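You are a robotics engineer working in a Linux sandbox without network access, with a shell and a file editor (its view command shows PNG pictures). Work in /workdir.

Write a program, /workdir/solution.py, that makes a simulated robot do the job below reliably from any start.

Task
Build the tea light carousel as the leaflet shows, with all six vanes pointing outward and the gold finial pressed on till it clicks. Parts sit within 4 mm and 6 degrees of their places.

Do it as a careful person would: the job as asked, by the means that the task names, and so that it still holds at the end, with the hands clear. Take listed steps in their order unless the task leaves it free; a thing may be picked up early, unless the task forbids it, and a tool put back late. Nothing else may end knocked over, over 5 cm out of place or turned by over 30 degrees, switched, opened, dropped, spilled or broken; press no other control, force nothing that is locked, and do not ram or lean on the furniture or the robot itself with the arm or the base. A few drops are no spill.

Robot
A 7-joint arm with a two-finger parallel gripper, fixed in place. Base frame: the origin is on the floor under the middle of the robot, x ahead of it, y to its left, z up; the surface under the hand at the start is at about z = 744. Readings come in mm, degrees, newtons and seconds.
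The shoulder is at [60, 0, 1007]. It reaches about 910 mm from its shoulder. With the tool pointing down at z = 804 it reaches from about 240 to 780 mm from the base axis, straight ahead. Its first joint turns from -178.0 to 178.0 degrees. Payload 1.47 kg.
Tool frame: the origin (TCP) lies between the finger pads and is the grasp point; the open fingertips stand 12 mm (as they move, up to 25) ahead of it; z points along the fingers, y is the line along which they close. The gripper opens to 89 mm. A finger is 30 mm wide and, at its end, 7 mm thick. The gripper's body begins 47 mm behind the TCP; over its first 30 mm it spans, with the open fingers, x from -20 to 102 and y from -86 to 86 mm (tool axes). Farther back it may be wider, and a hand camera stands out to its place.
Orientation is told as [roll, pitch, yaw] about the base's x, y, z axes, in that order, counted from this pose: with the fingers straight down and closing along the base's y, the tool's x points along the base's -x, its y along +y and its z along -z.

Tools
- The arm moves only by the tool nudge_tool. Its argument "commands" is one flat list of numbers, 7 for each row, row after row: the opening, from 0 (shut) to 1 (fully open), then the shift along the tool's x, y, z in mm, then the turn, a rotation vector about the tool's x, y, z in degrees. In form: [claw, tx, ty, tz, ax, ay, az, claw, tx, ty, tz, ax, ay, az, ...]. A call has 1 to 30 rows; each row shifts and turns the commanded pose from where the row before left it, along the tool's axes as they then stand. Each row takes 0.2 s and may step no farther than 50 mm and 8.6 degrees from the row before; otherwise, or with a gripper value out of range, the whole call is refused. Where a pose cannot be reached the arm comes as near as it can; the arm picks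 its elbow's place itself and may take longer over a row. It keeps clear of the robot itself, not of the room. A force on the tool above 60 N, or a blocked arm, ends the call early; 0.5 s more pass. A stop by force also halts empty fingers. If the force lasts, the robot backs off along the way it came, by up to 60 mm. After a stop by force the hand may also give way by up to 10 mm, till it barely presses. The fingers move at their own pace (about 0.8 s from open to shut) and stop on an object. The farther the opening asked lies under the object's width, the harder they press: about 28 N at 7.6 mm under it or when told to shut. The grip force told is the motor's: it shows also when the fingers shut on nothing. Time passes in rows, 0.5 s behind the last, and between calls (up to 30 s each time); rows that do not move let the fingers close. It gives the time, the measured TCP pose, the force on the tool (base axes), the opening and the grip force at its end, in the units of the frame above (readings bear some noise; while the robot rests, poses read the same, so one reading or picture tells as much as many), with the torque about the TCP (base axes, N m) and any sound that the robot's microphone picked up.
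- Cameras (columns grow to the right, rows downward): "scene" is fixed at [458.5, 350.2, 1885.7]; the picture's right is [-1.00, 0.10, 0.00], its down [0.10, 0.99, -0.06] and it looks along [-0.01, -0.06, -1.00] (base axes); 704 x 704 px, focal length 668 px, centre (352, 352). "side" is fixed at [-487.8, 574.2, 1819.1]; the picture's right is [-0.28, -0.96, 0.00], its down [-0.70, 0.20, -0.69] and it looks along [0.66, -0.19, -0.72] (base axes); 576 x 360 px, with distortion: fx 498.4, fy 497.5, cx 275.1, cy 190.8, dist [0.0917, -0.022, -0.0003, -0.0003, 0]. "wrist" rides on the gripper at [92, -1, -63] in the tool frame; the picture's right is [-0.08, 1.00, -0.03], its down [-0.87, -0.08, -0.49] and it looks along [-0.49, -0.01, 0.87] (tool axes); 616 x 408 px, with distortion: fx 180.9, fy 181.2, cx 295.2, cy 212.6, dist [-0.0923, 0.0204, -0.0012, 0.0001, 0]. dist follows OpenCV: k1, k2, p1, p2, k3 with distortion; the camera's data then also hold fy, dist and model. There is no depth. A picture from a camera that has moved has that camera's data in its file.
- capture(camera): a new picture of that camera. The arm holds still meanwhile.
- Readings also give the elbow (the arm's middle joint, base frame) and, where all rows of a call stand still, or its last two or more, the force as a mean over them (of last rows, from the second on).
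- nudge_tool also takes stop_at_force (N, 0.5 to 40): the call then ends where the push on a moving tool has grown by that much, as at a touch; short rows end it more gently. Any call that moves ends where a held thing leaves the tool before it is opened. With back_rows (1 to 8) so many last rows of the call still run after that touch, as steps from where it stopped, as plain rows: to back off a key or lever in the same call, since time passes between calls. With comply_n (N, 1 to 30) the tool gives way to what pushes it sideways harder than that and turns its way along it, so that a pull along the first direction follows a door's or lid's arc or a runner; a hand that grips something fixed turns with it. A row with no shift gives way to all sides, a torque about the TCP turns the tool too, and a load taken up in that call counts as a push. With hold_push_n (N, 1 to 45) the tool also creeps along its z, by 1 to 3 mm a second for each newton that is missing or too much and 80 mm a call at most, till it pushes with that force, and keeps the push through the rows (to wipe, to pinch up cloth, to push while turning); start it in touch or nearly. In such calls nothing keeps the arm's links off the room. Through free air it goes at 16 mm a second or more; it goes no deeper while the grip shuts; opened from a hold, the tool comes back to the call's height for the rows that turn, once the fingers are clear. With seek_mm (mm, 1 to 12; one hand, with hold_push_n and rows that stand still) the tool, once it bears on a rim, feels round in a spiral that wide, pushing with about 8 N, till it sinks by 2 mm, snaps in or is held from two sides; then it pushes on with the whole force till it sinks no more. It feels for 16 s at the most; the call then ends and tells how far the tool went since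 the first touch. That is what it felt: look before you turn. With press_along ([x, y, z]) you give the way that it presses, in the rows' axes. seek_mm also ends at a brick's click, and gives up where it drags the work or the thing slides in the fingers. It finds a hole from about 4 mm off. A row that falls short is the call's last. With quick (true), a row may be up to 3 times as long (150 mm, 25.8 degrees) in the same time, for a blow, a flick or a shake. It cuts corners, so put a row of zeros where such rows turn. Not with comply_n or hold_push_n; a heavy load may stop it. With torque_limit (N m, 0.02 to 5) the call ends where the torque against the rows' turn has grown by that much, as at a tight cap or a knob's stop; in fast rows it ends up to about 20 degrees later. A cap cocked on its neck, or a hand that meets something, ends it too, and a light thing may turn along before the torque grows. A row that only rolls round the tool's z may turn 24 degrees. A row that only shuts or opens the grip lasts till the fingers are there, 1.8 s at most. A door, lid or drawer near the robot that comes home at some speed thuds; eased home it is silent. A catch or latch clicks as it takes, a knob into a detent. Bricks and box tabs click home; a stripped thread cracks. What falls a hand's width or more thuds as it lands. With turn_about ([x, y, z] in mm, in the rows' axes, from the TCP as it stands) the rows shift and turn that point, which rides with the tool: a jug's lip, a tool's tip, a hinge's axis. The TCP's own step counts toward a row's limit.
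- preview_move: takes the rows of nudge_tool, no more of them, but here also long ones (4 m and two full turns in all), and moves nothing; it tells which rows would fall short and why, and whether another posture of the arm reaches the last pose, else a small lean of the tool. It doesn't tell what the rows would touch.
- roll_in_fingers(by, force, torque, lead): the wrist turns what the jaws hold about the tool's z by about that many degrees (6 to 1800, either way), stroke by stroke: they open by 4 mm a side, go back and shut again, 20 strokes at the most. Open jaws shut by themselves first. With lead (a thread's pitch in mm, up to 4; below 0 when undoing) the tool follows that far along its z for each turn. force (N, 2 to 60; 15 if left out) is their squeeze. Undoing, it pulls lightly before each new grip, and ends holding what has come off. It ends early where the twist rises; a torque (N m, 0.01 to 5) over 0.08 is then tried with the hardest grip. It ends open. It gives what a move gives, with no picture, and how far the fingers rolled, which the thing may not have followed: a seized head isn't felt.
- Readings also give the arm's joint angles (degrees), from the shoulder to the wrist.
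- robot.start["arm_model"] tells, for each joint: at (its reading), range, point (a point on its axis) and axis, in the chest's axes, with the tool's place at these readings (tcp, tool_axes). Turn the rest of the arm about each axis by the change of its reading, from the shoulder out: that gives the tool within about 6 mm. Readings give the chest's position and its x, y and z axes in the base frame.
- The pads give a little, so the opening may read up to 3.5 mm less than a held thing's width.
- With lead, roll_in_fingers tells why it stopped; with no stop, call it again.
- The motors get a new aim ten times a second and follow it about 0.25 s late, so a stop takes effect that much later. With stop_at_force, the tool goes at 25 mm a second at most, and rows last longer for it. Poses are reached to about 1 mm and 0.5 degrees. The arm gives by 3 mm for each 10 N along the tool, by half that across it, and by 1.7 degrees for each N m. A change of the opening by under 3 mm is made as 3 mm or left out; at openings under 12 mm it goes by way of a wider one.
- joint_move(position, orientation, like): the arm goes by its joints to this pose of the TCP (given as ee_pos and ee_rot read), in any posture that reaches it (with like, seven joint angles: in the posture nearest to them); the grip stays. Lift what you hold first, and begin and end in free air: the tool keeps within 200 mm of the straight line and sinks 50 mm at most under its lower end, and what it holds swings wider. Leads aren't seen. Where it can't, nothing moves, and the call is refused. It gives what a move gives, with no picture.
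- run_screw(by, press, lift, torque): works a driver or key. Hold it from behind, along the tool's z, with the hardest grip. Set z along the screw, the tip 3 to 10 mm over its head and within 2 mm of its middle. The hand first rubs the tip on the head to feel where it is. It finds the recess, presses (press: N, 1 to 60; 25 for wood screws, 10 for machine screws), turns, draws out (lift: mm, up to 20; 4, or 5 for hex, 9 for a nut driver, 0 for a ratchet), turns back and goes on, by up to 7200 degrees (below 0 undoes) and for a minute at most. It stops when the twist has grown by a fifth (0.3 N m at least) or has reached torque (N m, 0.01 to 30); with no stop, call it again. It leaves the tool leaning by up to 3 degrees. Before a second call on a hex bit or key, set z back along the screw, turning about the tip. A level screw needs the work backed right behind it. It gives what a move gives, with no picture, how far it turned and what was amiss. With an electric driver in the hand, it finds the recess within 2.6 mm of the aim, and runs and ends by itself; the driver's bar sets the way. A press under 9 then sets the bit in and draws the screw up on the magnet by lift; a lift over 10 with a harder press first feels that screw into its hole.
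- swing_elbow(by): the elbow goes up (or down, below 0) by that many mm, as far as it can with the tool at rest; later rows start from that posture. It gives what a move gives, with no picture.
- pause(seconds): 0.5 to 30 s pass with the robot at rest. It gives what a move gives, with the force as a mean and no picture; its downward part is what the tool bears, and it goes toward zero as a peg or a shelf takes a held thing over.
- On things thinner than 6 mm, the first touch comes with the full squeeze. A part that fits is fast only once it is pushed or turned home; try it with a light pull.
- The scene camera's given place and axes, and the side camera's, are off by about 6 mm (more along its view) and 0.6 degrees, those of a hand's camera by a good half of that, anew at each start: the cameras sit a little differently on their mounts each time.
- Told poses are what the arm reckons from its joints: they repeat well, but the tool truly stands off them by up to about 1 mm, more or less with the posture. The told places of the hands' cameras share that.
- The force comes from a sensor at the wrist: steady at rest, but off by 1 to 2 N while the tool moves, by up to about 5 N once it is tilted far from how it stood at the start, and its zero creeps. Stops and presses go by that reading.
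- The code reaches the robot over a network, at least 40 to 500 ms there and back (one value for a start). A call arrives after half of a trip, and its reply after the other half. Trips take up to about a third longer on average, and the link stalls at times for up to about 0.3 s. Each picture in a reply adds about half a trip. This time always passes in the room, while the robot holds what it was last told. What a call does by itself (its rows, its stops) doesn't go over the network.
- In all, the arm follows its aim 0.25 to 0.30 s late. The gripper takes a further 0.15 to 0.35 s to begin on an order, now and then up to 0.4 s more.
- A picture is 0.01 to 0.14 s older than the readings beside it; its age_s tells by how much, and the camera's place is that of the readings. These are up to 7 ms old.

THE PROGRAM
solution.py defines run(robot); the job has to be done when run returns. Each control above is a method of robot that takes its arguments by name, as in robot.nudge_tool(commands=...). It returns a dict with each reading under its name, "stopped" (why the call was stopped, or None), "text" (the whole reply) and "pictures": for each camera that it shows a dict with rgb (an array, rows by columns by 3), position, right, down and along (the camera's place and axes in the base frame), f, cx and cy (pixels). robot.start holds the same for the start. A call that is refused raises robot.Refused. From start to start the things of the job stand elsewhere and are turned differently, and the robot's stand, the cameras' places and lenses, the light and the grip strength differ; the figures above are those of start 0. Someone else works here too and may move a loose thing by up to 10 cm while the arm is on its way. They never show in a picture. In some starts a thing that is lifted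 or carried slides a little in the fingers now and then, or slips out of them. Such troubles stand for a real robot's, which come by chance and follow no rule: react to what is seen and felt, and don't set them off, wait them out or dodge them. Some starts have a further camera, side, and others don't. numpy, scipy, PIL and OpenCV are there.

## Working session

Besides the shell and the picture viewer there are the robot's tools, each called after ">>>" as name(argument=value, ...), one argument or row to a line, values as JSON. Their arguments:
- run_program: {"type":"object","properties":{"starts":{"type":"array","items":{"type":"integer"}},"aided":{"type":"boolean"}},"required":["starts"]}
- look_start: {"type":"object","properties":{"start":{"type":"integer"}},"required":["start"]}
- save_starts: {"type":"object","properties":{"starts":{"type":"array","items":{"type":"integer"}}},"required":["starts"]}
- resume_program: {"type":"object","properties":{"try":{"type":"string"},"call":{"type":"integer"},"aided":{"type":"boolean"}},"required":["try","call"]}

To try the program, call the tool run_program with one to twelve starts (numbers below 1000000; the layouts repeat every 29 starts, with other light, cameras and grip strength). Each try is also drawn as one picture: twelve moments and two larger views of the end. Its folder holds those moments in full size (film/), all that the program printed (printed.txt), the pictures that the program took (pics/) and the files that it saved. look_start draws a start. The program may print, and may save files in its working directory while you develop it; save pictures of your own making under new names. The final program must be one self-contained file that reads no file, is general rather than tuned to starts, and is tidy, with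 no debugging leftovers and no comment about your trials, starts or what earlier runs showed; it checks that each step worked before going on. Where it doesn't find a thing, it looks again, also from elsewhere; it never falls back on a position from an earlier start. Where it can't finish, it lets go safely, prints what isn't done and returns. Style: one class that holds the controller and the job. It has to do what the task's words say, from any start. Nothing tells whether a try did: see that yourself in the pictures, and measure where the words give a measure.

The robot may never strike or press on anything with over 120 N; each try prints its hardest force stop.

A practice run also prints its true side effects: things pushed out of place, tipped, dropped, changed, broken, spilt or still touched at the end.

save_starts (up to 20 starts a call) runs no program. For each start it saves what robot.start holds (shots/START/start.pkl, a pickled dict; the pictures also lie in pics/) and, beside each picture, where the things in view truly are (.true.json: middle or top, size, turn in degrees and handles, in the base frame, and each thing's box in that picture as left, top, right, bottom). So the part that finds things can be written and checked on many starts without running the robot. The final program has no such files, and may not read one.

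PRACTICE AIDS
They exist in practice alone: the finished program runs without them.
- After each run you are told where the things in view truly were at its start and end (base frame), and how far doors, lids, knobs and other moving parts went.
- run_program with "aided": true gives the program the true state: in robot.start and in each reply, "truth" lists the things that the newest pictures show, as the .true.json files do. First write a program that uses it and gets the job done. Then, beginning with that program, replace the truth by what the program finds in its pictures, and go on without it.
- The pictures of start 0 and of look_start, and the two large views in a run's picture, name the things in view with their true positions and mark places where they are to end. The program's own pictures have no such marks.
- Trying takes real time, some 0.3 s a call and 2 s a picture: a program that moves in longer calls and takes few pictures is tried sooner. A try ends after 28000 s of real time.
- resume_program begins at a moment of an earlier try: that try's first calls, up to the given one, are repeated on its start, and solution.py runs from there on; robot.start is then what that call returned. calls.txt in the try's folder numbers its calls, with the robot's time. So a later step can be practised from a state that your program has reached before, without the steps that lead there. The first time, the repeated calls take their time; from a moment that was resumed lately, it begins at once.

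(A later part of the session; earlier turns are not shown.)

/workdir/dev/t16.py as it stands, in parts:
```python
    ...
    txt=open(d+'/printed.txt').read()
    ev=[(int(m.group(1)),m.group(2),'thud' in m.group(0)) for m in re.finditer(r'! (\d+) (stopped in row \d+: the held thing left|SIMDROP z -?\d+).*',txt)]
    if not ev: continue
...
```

```bash
cd /workdir && for r in 026_start33 027_start63 021_start9; do echo == $r; awk '/===== spindle/{exit} /fingers|!|tea light \(|seat/{print}' runs/$r/printed.txt | grep -v "touch \[\]" | sed 's/  */ /g; s/ [0-9]*s / /; s/ F \[.*//; s/stopped in row//' | cut -c1-70 | tr '\n' ';'; echo; done; echo; for r in 02 03 04 05; do grep -l "tea light (. to go): the tea light left\|missed the tea light" runs/${r}*/printed.txt | cut -d/ -f2 | tr '\n' ' '; done
```

```text
== 026_start33
36 fingers 35.26 37.2 3.8;43 fingers 71.66 71.5 0.1;tea light (4 to go): test.;57 fingers 35.26 36.8 4.2;70 fingers 42.66 43.3 0.1;75 seat 0.78 [-0.35 -0.7 0.51] [-0.58 1.69 -1.19];tea light (3 to go): a tea light is not where it was seen.;100 fingers 35.26 36.8 3.8; ! 104 SIMDROP z 135 ['heard: thud'] [0.2, -0.2, 0.4]; pd: the tea light left the fingers;tea light (3 to go): the tea light left the fingers.;124 fingers 35.26 36.8 2.6;137 fingers 42.66 42.4 0.0;142 seat 0.7 [ 0.1 -0.62 0.87] [-0.08 2.44 0.16]; ! 153  1: the held thing left the tool [] [0.2, 0.0, 0.4];153 fingers 35.26 37.9 1.7;tea light (2 to go): the tea light left the fingers.;tea light (2 to go): a tea light is not where it was seen.;183 fingers 35.26 36.8 2.8;196 fingers 42.66 42.4 0.1;201 seat 0.71 [-0.45 -0.99 0.58] [-1.11 1.76 -0.28];212 fingers 35.26 35.6 0.0;213 fingers 49.66 49.6 0.1;tea light (1 to go): the fingers missed the tea light.;226 fingers 35.26 35.6 0.0;227 fingers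 49.66 49.6 0.0;tea light (1 to go): the fingers missed the tea light.;243 fingers 35.26 35.6 0.0;244 fingers 49.66 49.6 0.0;tea light (1 to go): the fingers missed the tea light.;261 fingers 35.26 35.6 0.1;262 fingers 49.66 49.6 0.0;tea light (1 to go): the fingers missed the tea light.;278 fingers 35.26 35.6 0.0;279 fingers 49.66 49.6 0.0;tea light (1 to go): the fingers missed the tea light.;296 fingers 35.26 35.6 0.0;297 fingers 49.66 49.6 0.2;tea light (1 to go): the fingers missed the tea light.;315 fingers 35.26 35.6 0.0;316 fingers 49.66 49.6 0.0;tea light (1 to go): the fingers missed the tea light.;tea light (1 to go): a tea light is not where it was seen.;tea light (1 to go): a tea light is not where it was seen.;tea light (1 to go): a tea light is not where it was seen.;Not done: tea light (1 to go) and the steps after it.;END tea light (1 to go) cpu 112 real 620;
== 027_start63
31 fingers 38.31 38.0 0.1;32 fingers 34.91 36.7 4.2;45 fingers 42.31 42.5 0.2;50 seat 0.75 [-0.42 0.39 0.1 ] [0.99 0.88 0.55];61 fingers 38.31 38.3 0.1;62 fingers 34.91 35.6 1.3; ! 64  1: the held thing left the tool [] [0.5, -0.2, -0.3];tea light (3 to go): the tea light left the fingers.;81 fingers 38.31 38.3 0.1;82 fingers 34.91 36.7 2.8;95 fingers 42.31 42.5 0.0;100 seat 0.73 [-0.34 -2.77 0.76] [-7.31 3.04 0.63];109 fingers 38.31 38.3 0.0;110 fingers 34.91 36.4 4.3;123 fingers 42.31 41.9 0.1;128 seat 0.79 [-0.17 -0.21 1.06] [ 0.1 1.51 -0.51];tea light (1 to go): a tea light is not where it was seen.;152 fingers 38.31 38.0 0.1;153 fingers 34.91 36.7 3.9;167 fingers 42.31 42.5 0.0;172 seat 0.79 [-0.76 -0.04 0.61] [1.3 0.25 0.31];
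== 021_start9
33 fingers 30.83 33.2 7.4;45 fingers 40.33 40.0 0.0;50 seat 0.56 [-0.58 0.51 -0.18] [3.95 5.18 0.14];50 ADOPT check_seat False;63 fingers 30.83 31.2 1.0;64 fingers 47.33 47.2 0.1;tea light (4 to go): the fingers missed the tea light.;84 fingers 30.83 32.1 2.5;85 fingers 47.33 47.6 0.0;tea light (4 to go): the fingers missed the tea light.;105 fingers 30.83 33.6 5.7;117 fingers 40.33 40.0 0.1;122 seat 0.76 [-0.37 0.77 0.22] [-0.8 6.37 0.11];122 ADOPT check_seat False;136 fingers 30.83 34.0 7.3;149 fingers 40.33 40.0 0.0;154 seat 0.69 [-1.06 -0.39 0.98] [-2.06 5.35 -0.07];165 fingers 30.83 33.6 6.4;177 fingers 40.33 40.0 0.1;182 seat 0.78 [-0.08 -0.36 -0.11] [-2.49 2.81 -0.69];192 fingers 30.83 33.6 6.8;204 fingers 40.33 40.0 0.1;209 seat 0.78 [ 0.34 1.45 -0.05] [4.32 0.95 1.28];218 fingers 30.83 33.2 7.6;230 fingers 40.33 40.7 0.1;235 seat 0.78 [-0.74 1.02 -0.15] [ 3.85 3.08 -0.32];

021_start9 022_start16 024_start29 024_start30 024_start31 024_start32 024_start34 024_start37 024_start39 025_start33 026_start33 026_start35 026_start42 027_start48 027_start63 035_start88 043_start117 043_start125 043_start71 052_start154 
```

```bash
cd /workdir && cat > solution.py <<'E'
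import numpy as np
def run(robot):
    r = robot.capture(camera="wrist"); print(list(r.keys()))
    try:
        r = robot.preview_move(commands=[0.43, 0, 0, 0, 0, 0, 0]); print(list(r.keys()), r["text"][:200])
    except Exception as e: print(e)
    w = 37.4
    for k in range(8):
        robot.nudge_tool(commands=[(w + 1.2) / 88.8, 0, 0, 0, 0, 0, 0])
        r = robot.nudge_tool(commands=[(w - 2) / 88.8, 0.3 * (-1) ** k, 0, 0, 0, 0, 0]); t = r["time"]; rs = [r]
        for i in range(3): rs.append(robot.pause(seconds=0.5))
        print(" ".join(f'{r["time"] - t:.1f}:{r["gripper_width"] - w:.1f}/{r["grip_force"]}' + "!" * bool(r["stopped"]) for r in rs))
        o = w - 2
        if rs[-1]["grip_force"] < 1:
            while o > 20:
                o -= 3; r = robot.nudge_tool(commands=[o / 88.8, 0, 0, 0, 0, 0, 0])
                if r["grip_force"] > 2: break
            w = r["gripper_width"] + 0.5; print("w", w)
E
```

```text
(no output)
```

>>> resume_program(
  try="054_start186",
  call=57,
)

```text
start 186: the program ran to its end; ended at 159 s after 45 calls; force stops 0; side effects: carousel light3 broken; carousel light3 is still touched; picture: runs/063_start186/film.png
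truly, at the start (base frame, mm): carousel base middle [497.0, -88.0, 764.0], turned 69.0 degrees; tea light middle [509.0, -431.0, 748.0], turned -102.0 degrees; tea light middle [460.0, -411.0, 748.0], turned -38.0 degrees; tea light middle [281.0, -229.0, 748.0], turned 42.0 degrees; tea light middle [416.0, 157.0, 748.0], turned 145.0 degrees; carousel spindle middle [489.0, -324.0, 846.0], turned -138.0 degrees; turntable middle [337.0, 102.0, 754.0], turned -179.0 degrees; fir tree middle [281.0, -443.0, 768.0], turned -65.0 degrees; fir tree middle [305.0, -396.0, 768.0], turned 37.0 degrees; fir tree middle [330.0, -286.0, 768.0], turned -166.0 degrees; fir tree middle [491.0, -254.0, 768.0], turned 174.0 degrees; vane hub middle [379.0, -593.0, 748.0], turned 153.0 degrees; wooden vane middle [584.0, 342.0, 747.0], turned 168.0 degrees; wooden vane middle [694.0, 77.0, 747.0], turned -42.0 degrees; wooden vane middle [354.0, 271.0, 747.0], turned 27.0 degrees; wooden vane middle [409.0, 364.0, 747.0], turned 147.0 degrees
truly, at the end (base frame, mm): carousel base middle [497.0, -88.0, 764.0], turned 69.0 degrees; tea light middle [509.0, -431.0, 748.0], turned -102.0 degrees; tea light middle [460.0, -411.0, 748.0], turned -38.0 degrees; tea light middle [573.0, -55.0, 767.0], turned 124.0 degrees; tea light middle [416.0, 157.0, 748.0], turned 145.0 degrees; carousel spindle middle [489.0, -324.0, 846.0], turned -138.0 degrees; turntable middle [337.0, 102.0, 754.0], turned -179.0 degrees; fir tree middle [281.0, -443.0, 768.0], turned -65.0 degrees; fir tree middle [305.0, -396.0, 768.0], turned 37.0 degrees; fir tree middle [330.0, -286.0, 768.0], turned -166.0 degrees; fir tree middle [491.0, -254.0, 768.0], turned 174.0 degrees; vane hub middle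 [379.0, -593.0, 748.0], turned 153.0 degrees; wooden vane middle [584.0, 342.0, 747.0], turned 168.0 degrees; wooden vane middle [694.0, 77.0, 747.0], turned -42.0 degrees; wooden vane middle [354.0, 271.0, 747.0], turned 27.0 degrees; wooden vane middle [409.0, 364.0, 747.0], turned 147.0 degrees
['stopped', 'text', 'taken', 'pictures']
['stopped', 'text', 'every row is in reach', 'pictures'] every row is in reach
0.0:-0.6/3.3 1.1:-0.6/2.8 2.2:-0.6/2.9 3.2:-0.6/2.6
0.0:-0.6/3.1 1.1:-0.6/2.9 2.1:-0.6/2.7 3.2:-0.6/3.1
0.0:-0.6/2.6 1.0:-0.6/3.0 2.1:-0.6/3.0 3.2:-0.6/2.8
0.0:-0.6/2.5 1.0:-0.6/3.1 2.1:-0.6/2.5 3.2:-0.6/2.3
0.0:-1.8/2.6 1.1:-1.4/1.3 2.3:-1.4/1.0 3.4:-1.4/1.0
0.0:-1.4/0.4 1.0:-1.4/0.4 2.1:-1.4/0.3 3.2:-1.4/0.8
w 34.5
0.0:-0.5/3.2 1.1:-0.5/3.3 2.1:-0.5/3.4 3.2:-0.5/3.4
0.0:7.5/0.2 1.1:-1.7/0.1 2.2:-1.7/0.1 3.2:-1.7/0.0
w 29.7
```

```bash
cd /workdir && cp /tmp/final_v3.py solution.py && dev/ends 54
```

```text
(no output)
```

View /workdir/v/a.png

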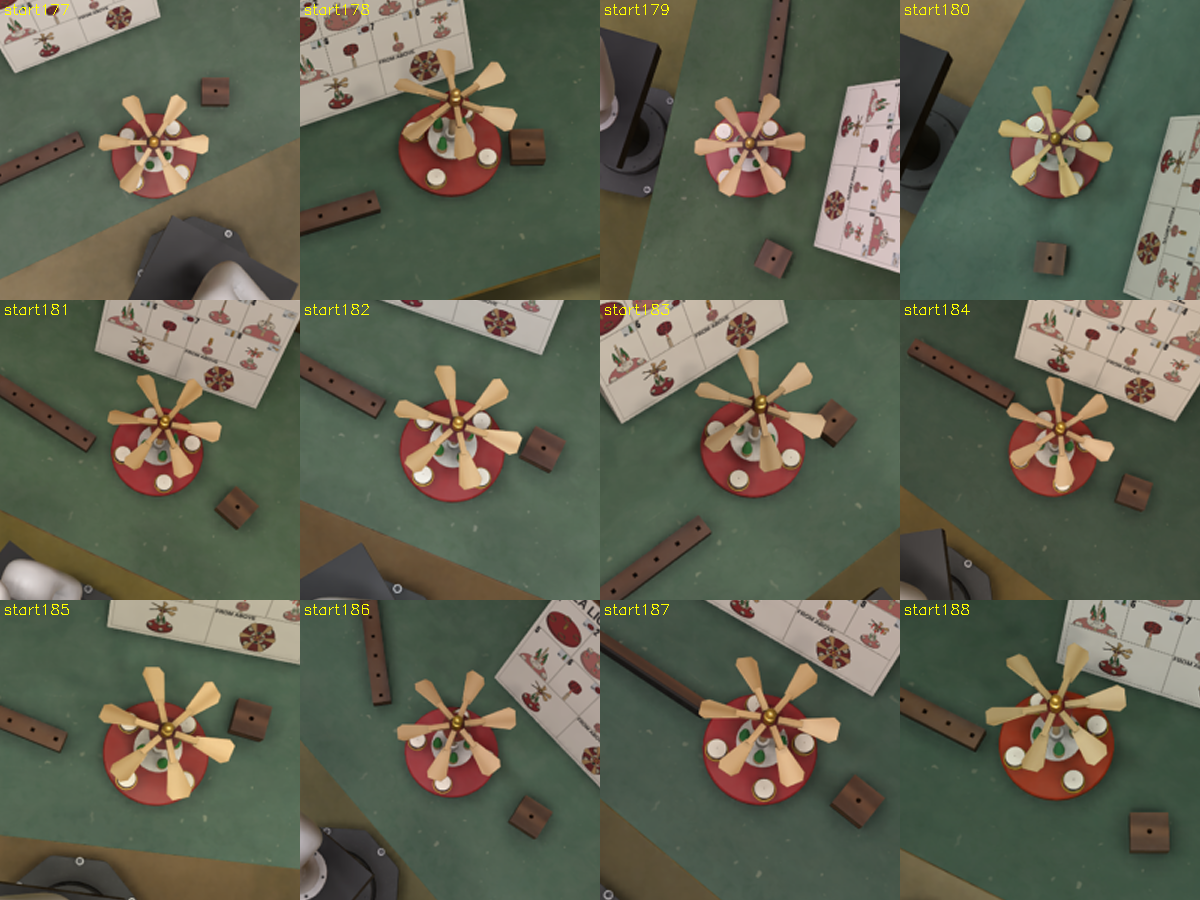

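>>> run_program(
  starts=[189,190,191,192,193,194,195,196,197,199,200,201],
)

```text
start 189: the program ran to its end; ended at 1173 s after 669 calls; force stops 0; side effects: none; picture: runs/064_start189/film.png
truly, at the start (base frame, mm): carousel base middle [458.0, -161.0, 768.0], turned -96.0 degrees; tea light middle [517.0, -406.0, 752.0], turned 47.0 degrees; tea light middle [363.0, -484.0, 752.0], turned -179.0 degrees; tea light middle [264.0, -476.0, 752.0], turned -151.0 degrees; tea light middle [288.0, -598.0, 752.0], turned -44.0 degrees; carousel spindle middle [439.0, -361.0, 847.0], turned -127.0 degrees; turntable middle [396.0, 82.0, 757.0], turned -85.0 degrees; fir tree middle [617.0, -240.0, 771.0], turned 105.0 degrees; fir tree middle [368.0, -551.0, 771.0], turned -172.0 degrees; fir tree middle [271.0, -531.0, 771.0], turned 98.0 degrees; fir tree middle [412.0, -416.0, 771.0], turned -30.0 degrees; vane hub middle [268.0, -378.0, 752.0], turned 160.0 degrees; wooden vane middle [641.0, 188.0, 770.0], turned -22.0 degrees; wooden vane middle [649.0, 291.0, 751.0], turned 148.0 degrees; wooden vane middle [603.0, 94.0, 770.0], turned -22.0 degrees; wooden vane middle [648.0, -41.0, 751.0], turned 98.0 degrees
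truly, at the end (base frame, mm): carousel base middle [458.0, -161.0, 768.0], turned -96.0 degrees; tea light middle [395.0, -212.0, 771.0], turned -3.0 degrees; tea light middle [521.0, -111.0, 771.0], turned -82.0 degrees; tea light middle [508.0, -225.0, 771.0], turned -130.0 degrees; tea light middle [408.0, -99.0, 771.0], turned -4.0 degrees; carousel spindle middle [458.0, -161.0, 860.0], turned -118.0 degrees; turntable middle [458.0, -161.0, 814.0], turned -158.0 degrees; fir tree middle [488.0, -149.0, 834.0], turned -144.0 degrees; fir tree middle [445.0, -131.0, 834.0], turned 94.0 degrees; fir tree middle [427.0, -173.0, 834.0], turned 41.0 degrees; fir tree middle [470.0, -192.0, 834.0], turned -11.0 degrees; vane hub middle [458.0, -162.0, 937.0], turned 128.0 degrees; wooden vane middle [482.0, -102.0, 945.0], turned 68.0 degrees; wooden vane middle [497.0, -213.0, 944.0], turned -52.0 degrees; wooden vane middle [394.0, -170.0, 945.0], turned -172.0 degrees; wooden vane middle [522.0, -153.0, 945.0], turned 8.0 degrees
tea light (3 to go): a tea light is not where it was seen.
tea light (1 to go): the tea light left the fingers.

start 190: the program ran to its end; ended at 1202 s after 661 calls; force stops 0; side effects: none; picture: runs/064_start190/film.png
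truly, at the start (base frame, mm): carousel base middle [419.0, 192.0, 768.0], turned -96.0 degrees; tea light middle [549.0, -286.0, 752.0], turned -97.0 degrees; tea light middle [538.0, -92.0, 752.0], turned 157.0 degrees; tea light middle [235.0, 260.0, 752.0], turned -47.0 degrees; tea light middle [603.0, 146.0, 752.0], turned 152.0 degrees; carousel spindle middle [499.0, 47.0, 848.0], turned 163.0 degrees; turntable middle [245.0, 377.0, 758.0], turned 176.0 degrees; fir tree middle [339.0, -72.0, 772.0], turned 169.0 degrees; fir tree middle [760.0, -137.0, 772.0], turned -174.0 degrees; fir tree middle [276.0, -2.0, 772.0], turned -50.0 degrees; fir tree middle [458.0, -224.0, 772.0], turned -46.0 degrees; vane hub middle [471.0, -103.0, 752.0], turned -51.0 degrees; wooden vane middle [662.0, 466.0, 751.0], turned -28.0 degrees; wooden vane middle [525.0, 578.0, 751.0], turned 69.0 degrees; wooden vane middle [342.0, 715.0, 751.0], turned 108.0 degrees; wooden vane middle [446.0, 439.0, 770.0], turned 7.0 degrees
truly, at the end (base frame, mm): carousel base middle [419.0, 192.0, 768.0], turned -95.0 degrees; tea light middle [355.0, 141.0, 771.0], turned 176.0 degrees; tea light middle [470.0, 129.0, 771.0], turned -145.0 degrees; tea light middle [482.0, 244.0, 771.0], turned -116.0 degrees; tea light middle [367.0, 255.0, 771.0], turned 148.0 degrees; carousel spindle middle [419.0, 192.0, 861.0], turned -171.0 degrees; turntable middle [419.0, 192.0, 815.0], turned 157.0 degrees; fir tree middle [450.0, 179.0, 835.0], turned 87.0 degrees; fir tree middle [406.0, 162.0, 835.0], turned -160.0 degrees; fir tree middle [432.0, 223.0, 835.0], turned -15.0 degrees; fir tree middle [388.0, 205.0, 835.0], turned 144.0 degrees; vane hub middle [419.0, 192.0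, 938.0], turned 37.0 degrees; wooden vane middle [411.0, 257.0, 946.0], turned 97.0 degrees; wooden vane middle [427.0, 128.0, 946.0], turned -82.0 degrees; wooden vane middle [470.0, 232.0, 946.0], turned 37.0 degrees; wooden vane middle [359.0, 217.0, 946.0], turned 157.0 degrees

start 191: the program ran to its end; ended at 1233 s after 637 calls; force stops 0; side effects: none; picture: runs/064_start191/film.png
truly, at the start (base frame, mm): carousel base middle [439.0, -73.0, 762.0], turned -97.0 degrees; tea light middle [240.0, -82.0, 745.0], turned 89.0 degrees; tea light middle [226.0, -180.0, 745.0], turned 36.0 degrees; tea light middle [277.0, -3.0, 745.0], turned -98.0 degrees; tea light middle [576.0, -396.0, 745.0], turned -5.0 degrees; carousel spindle middle [358.0, -231.0, 846.0], turned -70.0 degrees; turntable middle [379.0, 138.0, 751.0], turned -115.0 degrees; fir tree middle [234.0, -407.0, 767.0], turned -148.0 degrees; fir tree middle [590.0, -304.0, 767.0], turned -147.0 degrees; fir tree middle [428.0, -484.0, 767.0], turned -66.0 degrees; fir tree middle [460.0, -349.0, 767.0], turned 20.0 degrees; vane hub middle [281.0, 272.0, 745.0], turned 160.0 degrees; wooden vane middle [662.0, 310.0, 744.0], turned 120.0 degrees; wooden vane middle [634.0, 101.0, 744.0], turned 83.0 degrees; wooden vane middle [496.0, 418.0, 744.0], turned -41.0 degrees; wooden vane middle [365.0, 299.0, 744.0], turned 100.0 degrees
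truly, at the end (base frame, mm): carousel base middle [439.0, -73.0, 762.0], turned -97.0 degrees; tea light middle [507.0, -21.0, 765.0], turned 95.0 degrees; tea light middle [372.0, -125.0, 765.0], turned 66.0 degrees; tea light middle [491.0, -141.0, 765.0], turned -120.0 degrees; tea light middle [387.0, -5.0, 765.0], turned -11.0 degrees; carousel spindle middle [440.0, -73.0, 860.0], turned -52.0 degrees; turntable middle [440.0, -73.0, 812.0], turned 32.0 degrees; fir tree middle [458.0, -103.0, 833.0], turned -137.0 degrees; fir tree middle [421.0, -44.0, 833.0], turned 81.0 degrees; fir tree middle [410.0, -91.0, 833.0], turned 118.0 degrees; fir tree middle [469.0, -54.0, 833.0], turned 113.0 degrees; vane hub middle [440.0, -73.0, 941.0], turned 49.0 degrees; wooden vane middle [507.0, -86.0, 949.0], turned -11.0 degrees; wooden vane middle [462.0, -137.0, 949.0], turned -71.0 degrees; wooden vane middle [485.0, -22.0, 949.0], turned 49.0 degrees; wooden vane middle [374.0, -60.0, 950.0], turned 169.0 degrees

start 192: the program ran to its end; ended at 1245 s after 667 calls; force stops 0; side effects: none; picture: runs/064_start192/film.png
truly, at the start (base frame, mm): carousel base middle [489.0, 231.0, 766.0], turned -33.0 degrees; tea light middle [726.0, 209.0, 750.0], turned 1.0 degrees; tea light middle [512.0, -21.0, 750.0], turned 60.0 degrees; tea light middle [607.0, 116.0, 750.0], turned 153.0 degrees; tea light middle [359.0, 136.0, 750.0], turned -78.0 degrees; carousel spindle middle [669.0, 19.0, 844.0], turned -156.0 degrees; turntable middle [298.0, 270.0, 756.0], turned 144.0 degrees; fir tree middle [599.0, -23.0, 770.0], turned -57.0 degrees; fir tree middle [707.0, -99.0, 770.0], turned 45.0 degrees; fir tree middle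 [711.0, -50.0, 770.0], turned 19.0 degrees; fir tree middle [811.0, 1.0, 770.0], turned 138.0 degrees; vane hub middle [667.0, -230.0, 750.0], turned 52.0 degrees; wooden vane middle [260.0, 610.0, 750.0], turned 59.0 degrees; wooden vane middle [426.0, 652.0, 750.0], turned 141.0 degrees; wooden vane middle [662.0, 334.0, 750.0], turned -74.0 degrees; wooden vane middle [424.0, 481.0, 768.0], turned 47.0 degrees
truly, at the end (base frame, mm): carousel base middle [489.0, 231.0, 766.0], turned -33.0 degrees; tea light middle [412.0, 215.0, 769.0], turned -15.0 degrees; tea light middle [505.0, 154.0, 769.0], turned -33.0 degrees; tea light middle [473.0, 310.0, 769.0], turned -170.0 degrees; tea light middle [566.0, 247.0, 769.0], turned 23.0 degrees; carousel spindle middle [489.0, 232.0, 857.0], turned -107.0 degrees; turntable middle [489.0, 232.0, 812.0], turned 160.0 degrees; fir tree middle [501.0, 262.0, 831.0], turned -107.0 degrees; fir tree middle [459.0, 243.0, 832.0], turned -52.0 degrees; fir tree middle [520.0, 221.0, 832.0], turned 87.0 degrees; fir tree middle [478.0, 202.0, 832.0], turned 168.0 degrees; vane hub middle [490.0, 232.0, 932.0], turned 148.0 degrees; wooden vane middle [487.0, 169.0, 940.0], turned -92.0 degrees; wooden vane middle [546.0, 261.0, 940.0], turned 28.0 degrees; wooden vane middle [434.0, 202.0, 940.0], turned -152.0 degrees; wooden vane middle [543.0, 198.0, 940.0], turned -32.0 degrees

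start 193: the program ran to its end; ended at 1243 s after 703 calls; force stops 0; side effects: none; picture: runs/064_start193/film.png
truly, at the start (base frame, mm): carousel base middle [393.0, 145.0, 772.0], turned 48.0 degrees; tea light middle [357.0, -167.0, 756.0], turned -28.0 degrees; tea light middle [506.0, -188.0, 756.0], turned 107.0 degrees; tea light middle [678.0, -107.0, 756.0], turned -96.0 degrees; tea light middle [358.0, 657.0, 756.0], turned 77.0 degrees; carousel spindle middle [586.0, -41.0, 852.0], turned 111.0 degrees; turntable middle [329.0, 337.0, 762.0], turned -52.0 degrees; fir tree middle [485.0, -123.0, 776.0], turned 3.0 degrees; fir tree middle [741.0, -110.0, 776.0], turned -153.0 degrees; fir tree middle [516.0, -9.0, 776.0], turned -22.0 degrees; fir tree middle [664.0, 119.0, 776.0], turned 146.0 degrees; vane hub middle [340.0, -65.0, 756.0], turned -90.0 degrees; wooden vane middle [258.0, 537.0, 755.0], turned 61.0 degrees; wooden vane middle [544.0, 651.0, 755.0], turned 84.0 degrees; wooden vane middle [282.0, 425.0, 755.0], turned 179.0 degrees; wooden vane middle [660.0, 492.0, 755.0], turned -47.0 degrees
truly, at the end (base frame, mm): carousel base middle [393.0, 145.0, 772.0], turned 48.0 degrees; tea light middle [474.0, 149.0, 775.0], turned 30.0 degrees; tea light middle [388.0, 226.0, 775.0], turned 134.0 degrees; tea light middle [397.0, 63.0, 775.0], turned -79.0 degrees; tea light middle [311.0, 140.0, 775.0], turned 109.0 degrees; carousel spindle middle [393.0, 145.0, 865.0], turned 48.0 degrees; turntable middle [393.0, 145.0, 819.0], turned -115.0 degrees; fir tree middle [407.0, 175.0, 839.0], turned 65.0 degrees; fir tree middle [379.0, 115.0, 839.0], turned -27.0 degrees; fir tree middle [423.0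, 131.0, 839.0], turned -125.0 degrees; fir tree middle [363.0, 159.0, 839.0], turned 17.0 degrees; vane hub middle [393.0, 145.0, 943.0], turned 8.0 degrees; wooden vane middle [369.0, 85.0, 951.0], turned -112.0 degrees; wooden vane middle [329.0, 136.0, 951.0], turned -172.0 degrees; wooden vane middle [433.0, 95.0, 950.0], turned -52.0 degrees; wooden vane middle [457.0, 155.0, 950.0], turned 8.0 degrees
finial (1 to go): a finial is not where it was seen.

start 194: the program ran to its end; ended at 1349 s after 694 calls; force stops 0; side effects: none; picture: runs/064_start194/film.png
truly, at the start (base frame, mm): carousel base middle [488.0, -60.0, 766.0], turned -86.0 degrees; tea light middle [526.0, 474.0, 750.0], turned 1.0 degrees; tea light middle [538.0, -413.0, 750.0], turned 130.0 degrees; tea light middle [433.0, -245.0, 750.0], turned -176.0 degrees; tea light middle [367.0, -153.0, 750.0], turned 149.0 degrees; carousel spindle middle [555.0, -263.0, 847.0], turned -93.0 degrees; turntable middle [319.0, 185.0, 756.0], turned -129.0 degrees; fir tree middle [310.0, -179.0, 770.0], turned 144.0 degrees; fir tree middle [421.0, -328.0, 770.0], turned -105.0 degrees; fir tree middle [592.0, -172.0, 770.0], turned 63.0 degrees; fir tree middle [537.0, -200.0, 770.0], turned 96.0 degrees; vane hub middle [626.0, -485.0, 750.0], turned 133.0 degrees; wooden vane middle [390.0, 496.0, 749.0], turned -98.0 degrees; wooden vane middle [427.0, 330.0, 768.0], turned 27.0 degrees; wooden vane middle [450.0, 284.0, 768.0], turned 27.0 degrees; wooden vane middle [278.0, 357.0, 749.0], turned -62.0 degrees
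truly, at the end (base frame, mm): carousel base middle [488.0, -60.0, 766.0], turned -86.0 degrees; tea light middle [427.0, -7.0, 769.0], turned 6.0 degrees; tea light middle [435.0, -122.0, 769.0], turned 121.0 degrees; tea light middle [543.0, 1.0, 769.0], turned 114.0 degrees; tea light middle [550.0, -114.0, 769.0], turned -70.0 degrees; carousel spindle middle [489.0, -60.0, 860.0], turned -31.0 degrees; turntable middle [489.0, -60.0, 813.0], turned -53.0 degrees; fir tree middle [509.0, -86.0, 834.0], turned 150.0 degrees; fir tree middle [463.0, -80.0, 834.0], turned -129.0 degrees; fir tree middle [515.0, -39.0, 833.0], turned 86.0 degrees; fir tree middle [469.0, -34.0, 834.0], turned -91.0 degrees; vane hub middle [490.0, -60.0, 938.0], turned -68.0 degrees; wooden vane middle [554.0, -70.0, 945.0], turned -8.0 degrees; wooden vane middle [530.0, -9.0, 945.0], turned 52.0 degrees; wooden vane middle [513.0, -121.0, 946.0], turned -68.0 degrees; wooden vane middle [425.0, -50.0, 946.0], turned 172.0 degrees
vane (2 to go): the vane left the fingers.

start 195: the program ran to its end; ended at 1365 s after 707 calls; force stops 0; side effects: none; picture: runs/064_start195/film.png
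truly, at the start (base frame, mm): carousel base middle [424.0, 157.0, 757.0], turned -96.0 degrees; tea light middle [336.0, -340.0, 741.0], turned 126.0 degrees; tea light middle [558.0, -288.0, 741.0], turned 79.0 degrees; tea light middle [600.0, 492.0, 741.0], turned 38.0 degrees; tea light middle [741.0, -238.0, 741.0], turned 30.0 degrees; carousel spindle middle [446.0, -85.0, 837.0], turned -108.0 degrees; turntable middle [289.0, 330.0, 746.0], turned 62.0 degrees; fir tree middle [580.0, -233.0, 761.0], turned 168.0 degrees; fir tree middle [626.0, -20.0, 761.0], turned -152.0 degrees; fir tree middle [364.0, 7.0, 761.0], turned 94.0 degrees; fir tree middle [552.0, -119.0, 761.0], turned 159.0 degrees; vane hub middle [335.0, -212.0, 741.0], turned 166.0 degrees; wooden vane middle [544.0, 584.0, 740.0], turned -64.0 degrees; wooden vane middle [660.0, 397.0, 740.0], turned 16.0 degrees; wooden vane middle [261.0, 455.0, 740.0], turned -14.0 degrees; wooden vane middle [455.0, 403.0, 740.0], turned 64.0 degrees
truly, at the end (base frame, mm): carousel base middle [424.0, 157.0, 757.0], turned -96.0 degrees; tea light middle [488.0, 207.0, 760.0], turned 159.0 degrees; tea light middle [475.0, 93.0, 760.0], turned -2.0 degrees; tea light middle [360.0, 105.0, 760.0], turned -116.0 degrees; tea light middle [373.0, 220.0, 760.0], turned 170.0 degrees; carousel spindle middle [424.0, 157.0, 850.0], turned -119.0 degrees; turntable middle [424.0, 157.0, 804.0], turned -20.0 degrees; fir tree middle [393.0, 168.0, 824.0], turned 65.0 degrees; fir tree middle [413.0, 125.0, 824.0], turned 21.0 degrees; fir tree middle [456.0, 145.0, 824.0], turned 77.0 degrees; fir tree middle [436.0, 188.0, 824.0], turned -115.0 degrees; vane hub middle [424.0, 157.0, 927.0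], turned -63.0 degrees; wooden vane middle [460.0, 211.0, 935.0], turned 57.0 degrees; wooden vane middle [360.0, 160.0, 935.0], turned 177.0 degrees; wooden vane middle [389.0, 102.0, 935.0], turned -123.0 degrees; wooden vane middle [454.0, 99.0, 935.0], turned -63.0 degrees

start 196: the program ran to its end; ended at 1303 s after 643 calls; force stops 0; side effects: none; picture: runs/064_start196/film.png
truly, at the start (base frame, mm): carousel base middle [458.0, 245.0, 770.0], turned -63.0 degrees; tea light middle [579.0, -39.0, 754.0], turned -146.0 degrees; tea light middle [152.0, 456.0, 754.0], turned -139.0 degrees; tea light middle [600.0, 329.0, 754.0], turned 44.0 degrees; tea light middle [320.0, 141.0, 754.0], turned 28.0 degrees; carousel spindle middle [568.0, 121.0, 850.0], turned -27.0 degrees; turntable middle [246.0, 368.0, 760.0], turned 27.0 degrees; fir tree middle [844.0, -66.0, 774.0], turned 61.0 degrees; fir tree middle [705.0, 144.0, 774.0], turned -176.0 degrees; fir tree middle [729.0, -50.0, 774.0], turned -7.0 degrees; fir tree middle [646.0, 81.0, 774.0], turned 113.0 degrees; vane hub middle [691.0, 212.0, 754.0], turned -154.0 degrees; wooden vane middle [374.0, 682.0, 753.0], turned 132.0 degrees; wooden vane middle [482.0, 543.0, 753.0], turned -50.0 degrees; wooden vane middle [215.0, 721.0, 753.0], turned 180.0 degrees; wooden vane middle [152.0, 566.0, 753.0], turned -128.0 degrees
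truly, at the end (base frame, mm): carousel base middle [458.0, 245.0, 770.0], turned -63.0 degrees; tea light middle [432.0, 168.0, 773.0], turned 94.0 degrees; tea light middle [381.0, 270.0, 773.0], turned -48.0 degrees; tea light middle [483.0, 322.0, 773.0], turned 85.0 degrees; tea light middle [535.0, 219.0, 773.0], turned -9.0 degrees; carousel spindle middle [458.0, 244.0, 863.0], turned 27.0 degrees; turntable middle [458.0, 245.0, 817.0], turned -108.0 degrees; fir tree middle [448.0, 213.0, 837.0], turned 178.0 degrees; fir tree middle [489.0, 234.0, 837.0], turned 60.0 degrees; fir tree middle [426.0, 255.0, 837.0], turned -98.0 degrees; fir tree middle [468.0, 276.0, 837.0], turned -133.0 degrees; vane hub middle [458.0, 244.0, 940.0], turned -108.0 degrees; wooden vane middle [521.0, 257.0, 947.0], turned 12.0 degrees; wooden vane middle [395.0, 231.0, 948.0], turned -168.0 degrees; wooden vane middle [415.0, 292.0, 948.0], turned 132.0 degrees; wooden vane middle [438.0, 183.0, 947.0], turned -108.0 degrees
hub (1 to go): a hub is not where it was seen.

start 197: the program ran to its end; ended at 1127 s after 656 calls; force stops 0; side effects: none; picture: runs/064_start197/film.png
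truly, at the start (base frame, mm): carousel base middle [559.0, -5.0, 759.0], turned 84.0 degrees; tea light middle [617.0, -225.0, 742.0], turned -159.0 degrees; tea light middle [490.0, -335.0, 742.0], turned -178.0 degrees; tea light middle [303.0, 50.0, 742.0], turned 102.0 degrees; tea light middle [415.0, -154.0, 742.0], turned 82.0 degrees; carousel spindle middle [503.0, -233.0, 842.0], turned 85.0 degrees; turntable middle [351.0, 160.0, 748.0], turned 132.0 degrees; fir tree middle [330.0, -83.0, 763.0], turned 147.0 degrees; fir tree middle [633.0, -308.0, 763.0], turned -149.0 degrees; fir tree middle [405.0, -220.0, 763.0], turned 48.0 degrees; fir tree middle [338.0, -248.0, 763.0], turned 80.0 degrees; vane hub middle [273.0, 360.0, 742.0], turned 146.0 degrees; wooden vane middle [599.0, 480.0, 741.0], turned 33.0 degrees; wooden vane middle [503.0, 366.0, 761.0], turned 20.0 degrees; wooden vane middle [733.0, 339.0, 741.0], turned 4.0 degrees; wooden vane middle [373.0, 450.0, 741.0], turned 98.0 degrees
truly, at the end (base frame, mm): carousel base middle [559.0, -5.0, 759.0], turned 84.0 degrees; tea light middle [493.0, -58.0, 762.0], turned -135.0 degrees; tea light middle [506.0, 61.0, 762.0], turned -154.0 degrees; tea light middle [625.0, 48.0, 762.0], turned -156.0 degrees; tea light middle [613.0, -71.0, 762.0], turned -11.0 degrees; carousel spindle middle [559.0, -5.0, 856.0], turned 76.0 degrees; turntable middle [559.0, -5.0, 808.0], turned 133.0 degrees; fir tree middle [584.0, 18.0, 829.0], turned 146.0 degrees; fir tree middle [534.0, -29.0, 829.0], turned -14.0 degrees; fir tree middle [536.0, 20.0, 829.0], turned -134.0 degrees; fir tree middle [582.0, -31.0, 829.0], turned -13.0 degrees; vane hub middle [559.0, -6.0, 936.0], turned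 -36.0 degrees; wooden vane middle [567.0, 61.0, 944.0], turned 84.0 degrees; wooden vane middle [505.0, 34.0, 944.0], turned 144.0 degrees; wooden vane middle [498.0, -33.0, 944.0], turned -156.0 degrees; wooden vane middle [552.0, -72.0, 944.0], turned -96.0 degrees

start 199: the program ran to its end; ended at 1222 s after 657 calls; force stops 0; side effects: none; picture: runs/064_start199/film.png
truly, at the start (base frame, mm): carousel base middle [495.0, -3.0, 770.0], turned 31.0 degrees; tea light middle [261.0, 102.0, 753.0], turned -87.0 degrees; tea light middle [632.0, -192.0, 753.0], turned -177.0 degrees; tea light middle [489.0, -344.0, 753.0], turned -103.0 degrees; tea light middle [320.0, -76.0, 753.0], turned -122.0 degrees; carousel spindle middle [562.0, -186.0, 853.0], turned -152.0 degrees; turntable middle [316.0, 249.0, 759.0], turned -31.0 degrees; fir tree middle [358.0, -409.0, 774.0], turned -118.0 degrees; fir tree middle [654.0, 5.0, 774.0], turned 178.0 degrees; fir tree middle [471.0, -243.0, 774.0], turned 32.0 degrees; fir tree middle [693.0, -360.0, 774.0], turned 49.0 degrees; vane hub middle [293.0, 343.0, 753.0], turned -58.0 degrees; wooden vane middle [483.0, 486.0, 752.0], turned -76.0 degrees; wooden vane middle [360.0, 500.0, 752.0], turned 116.0 degrees; wooden vane middle [476.0, 323.0, 772.0], turned 1.0 degrees; wooden vane middle [575.0, 411.0, 752.0], turned 93.0 degrees
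truly, at the end (base frame, mm): carousel base middle [495.0, -3.0, 770.0], turned 31.0 degrees; tea light middle [576.0, -24.0, 773.0], turned -69.0 degrees; tea light middle [413.0, 18.0, 773.0], turned -165.0 degrees; tea light middle [474.0, -84.0, 773.0], turned -85.0 degrees; tea light middle [515.0, 78.0, 773.0], turned -102.0 degrees; carousel spindle middle [495.0, -3.0, 866.0], turned -178.0 degrees; turntable middle [495.0, -3.0, 818.0], turned -131.0 degrees; fir tree middle [472.0, -29.0, 839.0], turned 93.0 degrees; fir tree middle [521.0, -26.0, 839.0], turned -164.0 degrees; fir tree middle [518.0, 23.0, 839.0], turned 155.0 degrees; fir tree middle [470.0, 20.0, 839.0], turned -22.0 degrees; vane hub middle [496.0, -3.0, 946.0], turned 175.0 degrees; wooden vane middle [429.0, 3.0, 955.0], turned 175.0 degrees; wooden vane middle [523.0, -63.0, 954.0], turned -65.0 degrees; wooden vane middle [534.0, 52.0, 954.0], turned 55.0 degrees; wooden vane middle [468.0, 58.0, 954.0], turned 115.0 degrees

start 200: the program ran to its end; ended at 1828 s after 890 calls; force stops 0; side effects: none; picture: runs/064_start200/film.png
truly, at the start (base frame, mm): carousel base middle [514.0, 358.0, 759.0], turned -36.0 degrees; tea light middle [466.0, 179.0, 742.0], turned -68.0 degrees; tea light middle [556.0, 201.0, 742.0], turned 52.0 degrees; tea light middle [138.0, 382.0, 742.0], turned 40.0 degrees; tea light middle [533.0, 88.0, 742.0], turned -6.0 degrees; carousel spindle middle [674.0, 228.0, 838.0], turned -93.0 degrees; turntable middle [330.0, 228.0, 748.0], turned 151.0 degrees; fir tree middle [776.0, 306.0, 762.0], turned -119.0 degrees; fir tree middle [733.0, -11.0, 762.0], turned 176.0 degrees; fir tree middle [661.0,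 111.0, 762.0], turned 83.0 degrees; fir tree middle [596.0, 50.0, 762.0], turned 112.0 degrees; vane hub middle [783.0, 122.0, 742.0], turned 52.0 degrees; wooden vane middle [50.0, 541.0, 742.0], turned 14.0 degrees; wooden vane middle [340.0, 766.0, 742.0], turned -117.0 degrees; wooden vane middle [163.0, 731.0, 742.0], turned 144.0 degrees; wooden vane middle [253.0, 443.0, 742.0], turned 44.0 degrees
truly, at the end (base frame, mm): carousel base middle [604.0, 368.0, 759.0], turned -34.0 degrees; tea light middle [589.0, 448.0, 762.0], turned -44.0 degrees; tea light middle [619.0, 289.0, 762.0], turned 76.0 degrees; tea light middle [684.0, 383.0, 762.0], turned -162.0 degrees; tea light middle [525.0, 353.0, 762.0], turned -57.0 degrees; carousel spindle middle [604.0, 368.0, 852.0], turned -132.0 degrees; turntable middle [604.0, 368.0, 805.0], turned 153.0 degrees; fir tree middle [633.0, 353.0, 825.0], turned -169.0 degrees; fir tree middle [589.0, 339.0, 825.0], turned 173.0 degrees; fir tree middle [575.0, 383.0, 826.0], turned 99.0 degrees; fir tree middle [619.0, 398.0, 825.0], turned 85.0 degrees; vane hub middle [604.0, 368.0, 929.0], turned 106.0 degrees; wooden vane middle [542.0, 384.0, 937.0], turned 166.0 degrees; wooden vane middle [587.0, 430.0, 937.0], turned 106.0 degrees; wooden vane middle [622.0, 306.0, 936.0], turned -74.0 degrees; wooden vane middle [667.0, 352.0, 936.0], turned -14.0 degrees
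tea light (4 to go): the base is not where it was.
tree (1 to go): there is no room to seat the tree as it is held.
tree (1 to go): there is no room to seat the tree as it is held.
tree (1 to go): there is no room to seat the tree as it is held.
tree (1 to go): there is no room to seat the tree as it is held.
finial (1 to go): the finial left the fingers.
vane (5 to go): the vane left the fingers.
vane (2 to go): no clear way was found.

start 201: the program ran to its end; ended at 1377 s after 695 calls; force stops 0; side effects: none; picture: runs/064_start201/film.png
truly, at the start (base frame, mm): carousel base middle [555.0, 281.0, 768.0], turned 41.0 degrees; tea light middle [740.0, 159.0, 752.0], turned -168.0 degrees; tea light middle [704.0, -116.0, 752.0], turned -141.0 degrees; tea light middle [765.0, -80.0, 752.0], turned -31.0 degrees; tea light middle [566.0, 9.0, 752.0], turned 44.0 degrees; carousel spindle middle [678.0, 42.0, 848.0], turned -109.0 degrees; turntable middle [281.0, 239.0, 758.0], turned -153.0 degrees; fir tree middle [802.0, 113.0, 772.0], turned 89.0 degrees; fir tree middle [479.0, 8.0, 772.0], turned -22.0 degrees; fir tree middle [529.0, -36.0, 772.0], turned -120.0 degrees; fir tree middle [664.0, 146.0, 772.0], turned -29.0 degrees; vane hub middle [225.0, 317.0, 752.0], turned -71.0 degrees; wooden vane middle [439.0, 568.0, 751.0], turned -102.0 degrees; wooden vane middle [165.0, 624.0, 751.0], turned 29.0 degrees; wooden vane middle [98.0, 439.0, 751.0], turned -161.0 degrees; wooden vane middle [259.0, 411.0, 751.0], turned -69.0 degrees
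truly, at the end (base frame, mm): carousel base middle [555.0, 281.0, 768.0], turned 41.0 degrees; tea light middle [550.0, 200.0, 771.0], turned 176.0 degrees; tea light middle [560.0, 362.0, 771.0], turned -112.0 degrees; tea light middle [474.0, 286.0, 771.0], turned 142.0 degrees; tea light middle [637.0, 275.0, 771.0], turned 133.0 degrees; carousel spindle middle [555.0, 281.0, 862.0], turned -146.0 degrees; turntable middle [555.0, 281.0, 815.0], turned 160.0 degrees; fir tree middle [544.0, 249.0, 836.0], turned -165.0 degrees; fir tree middle [566.0, 312.0, 835.0], turned 110.0 degrees; fir tree middle [524.0, 292.0, 835.0], turned -31.0 degrees; fir tree middle [587.0, 270.0, 835.0], turned 82.0 degrees; vane hub middle [555.0, 281.0, 939.0], turned -96.0 degrees; wooden vane middle [562.0, 346.0, 947.0], turned 84.0 degrees; wooden vane middle [548.0, 217.0, 947.0], turned -96.0 degrees; wooden vane middle [503.0, 320.0, 947.0], turned 144.0 degrees; wooden vane middle [496.0, 255.0, 947.0], turned -156.0 degrees
tea light (1 to go): the fingers missed the tea light.
```

```bash
cd /workdir && cmp solution.py /tmp/final_v3.py && echo same && wc -l solution.py && python3 -m py_compile solution.py && echo compiled && dev/ends 64; ls -la v/a.png; grep -nE "open\(|imwrite|pickle|truth|np\.load|np\.save" solution.py | head
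```

```text
same
2192 solution.py
compiled
-rw-r--r-- 1 agent agent 1228439 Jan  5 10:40 v/a.png
1713:        def is_open(pose):
1724:        for height, azimuth in () if is_open(self.aim) else product((45, 30, 20, 12, 5), range(0, 360, 20)):
1726:            ends = [pose for pose in between(start, start.shifted(200 * toward(azimuth)), 10) if is_open(pose)]
```

View /workdir/v/a.png

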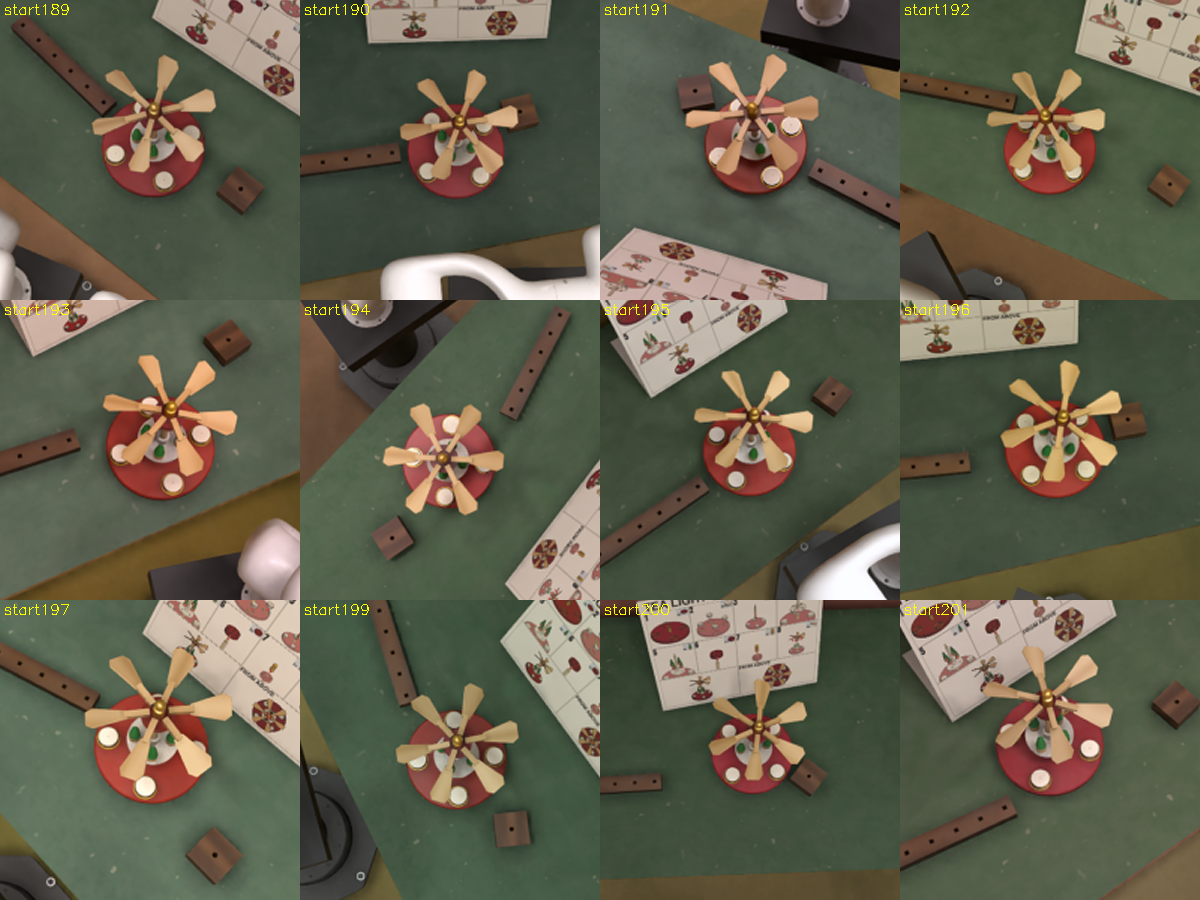

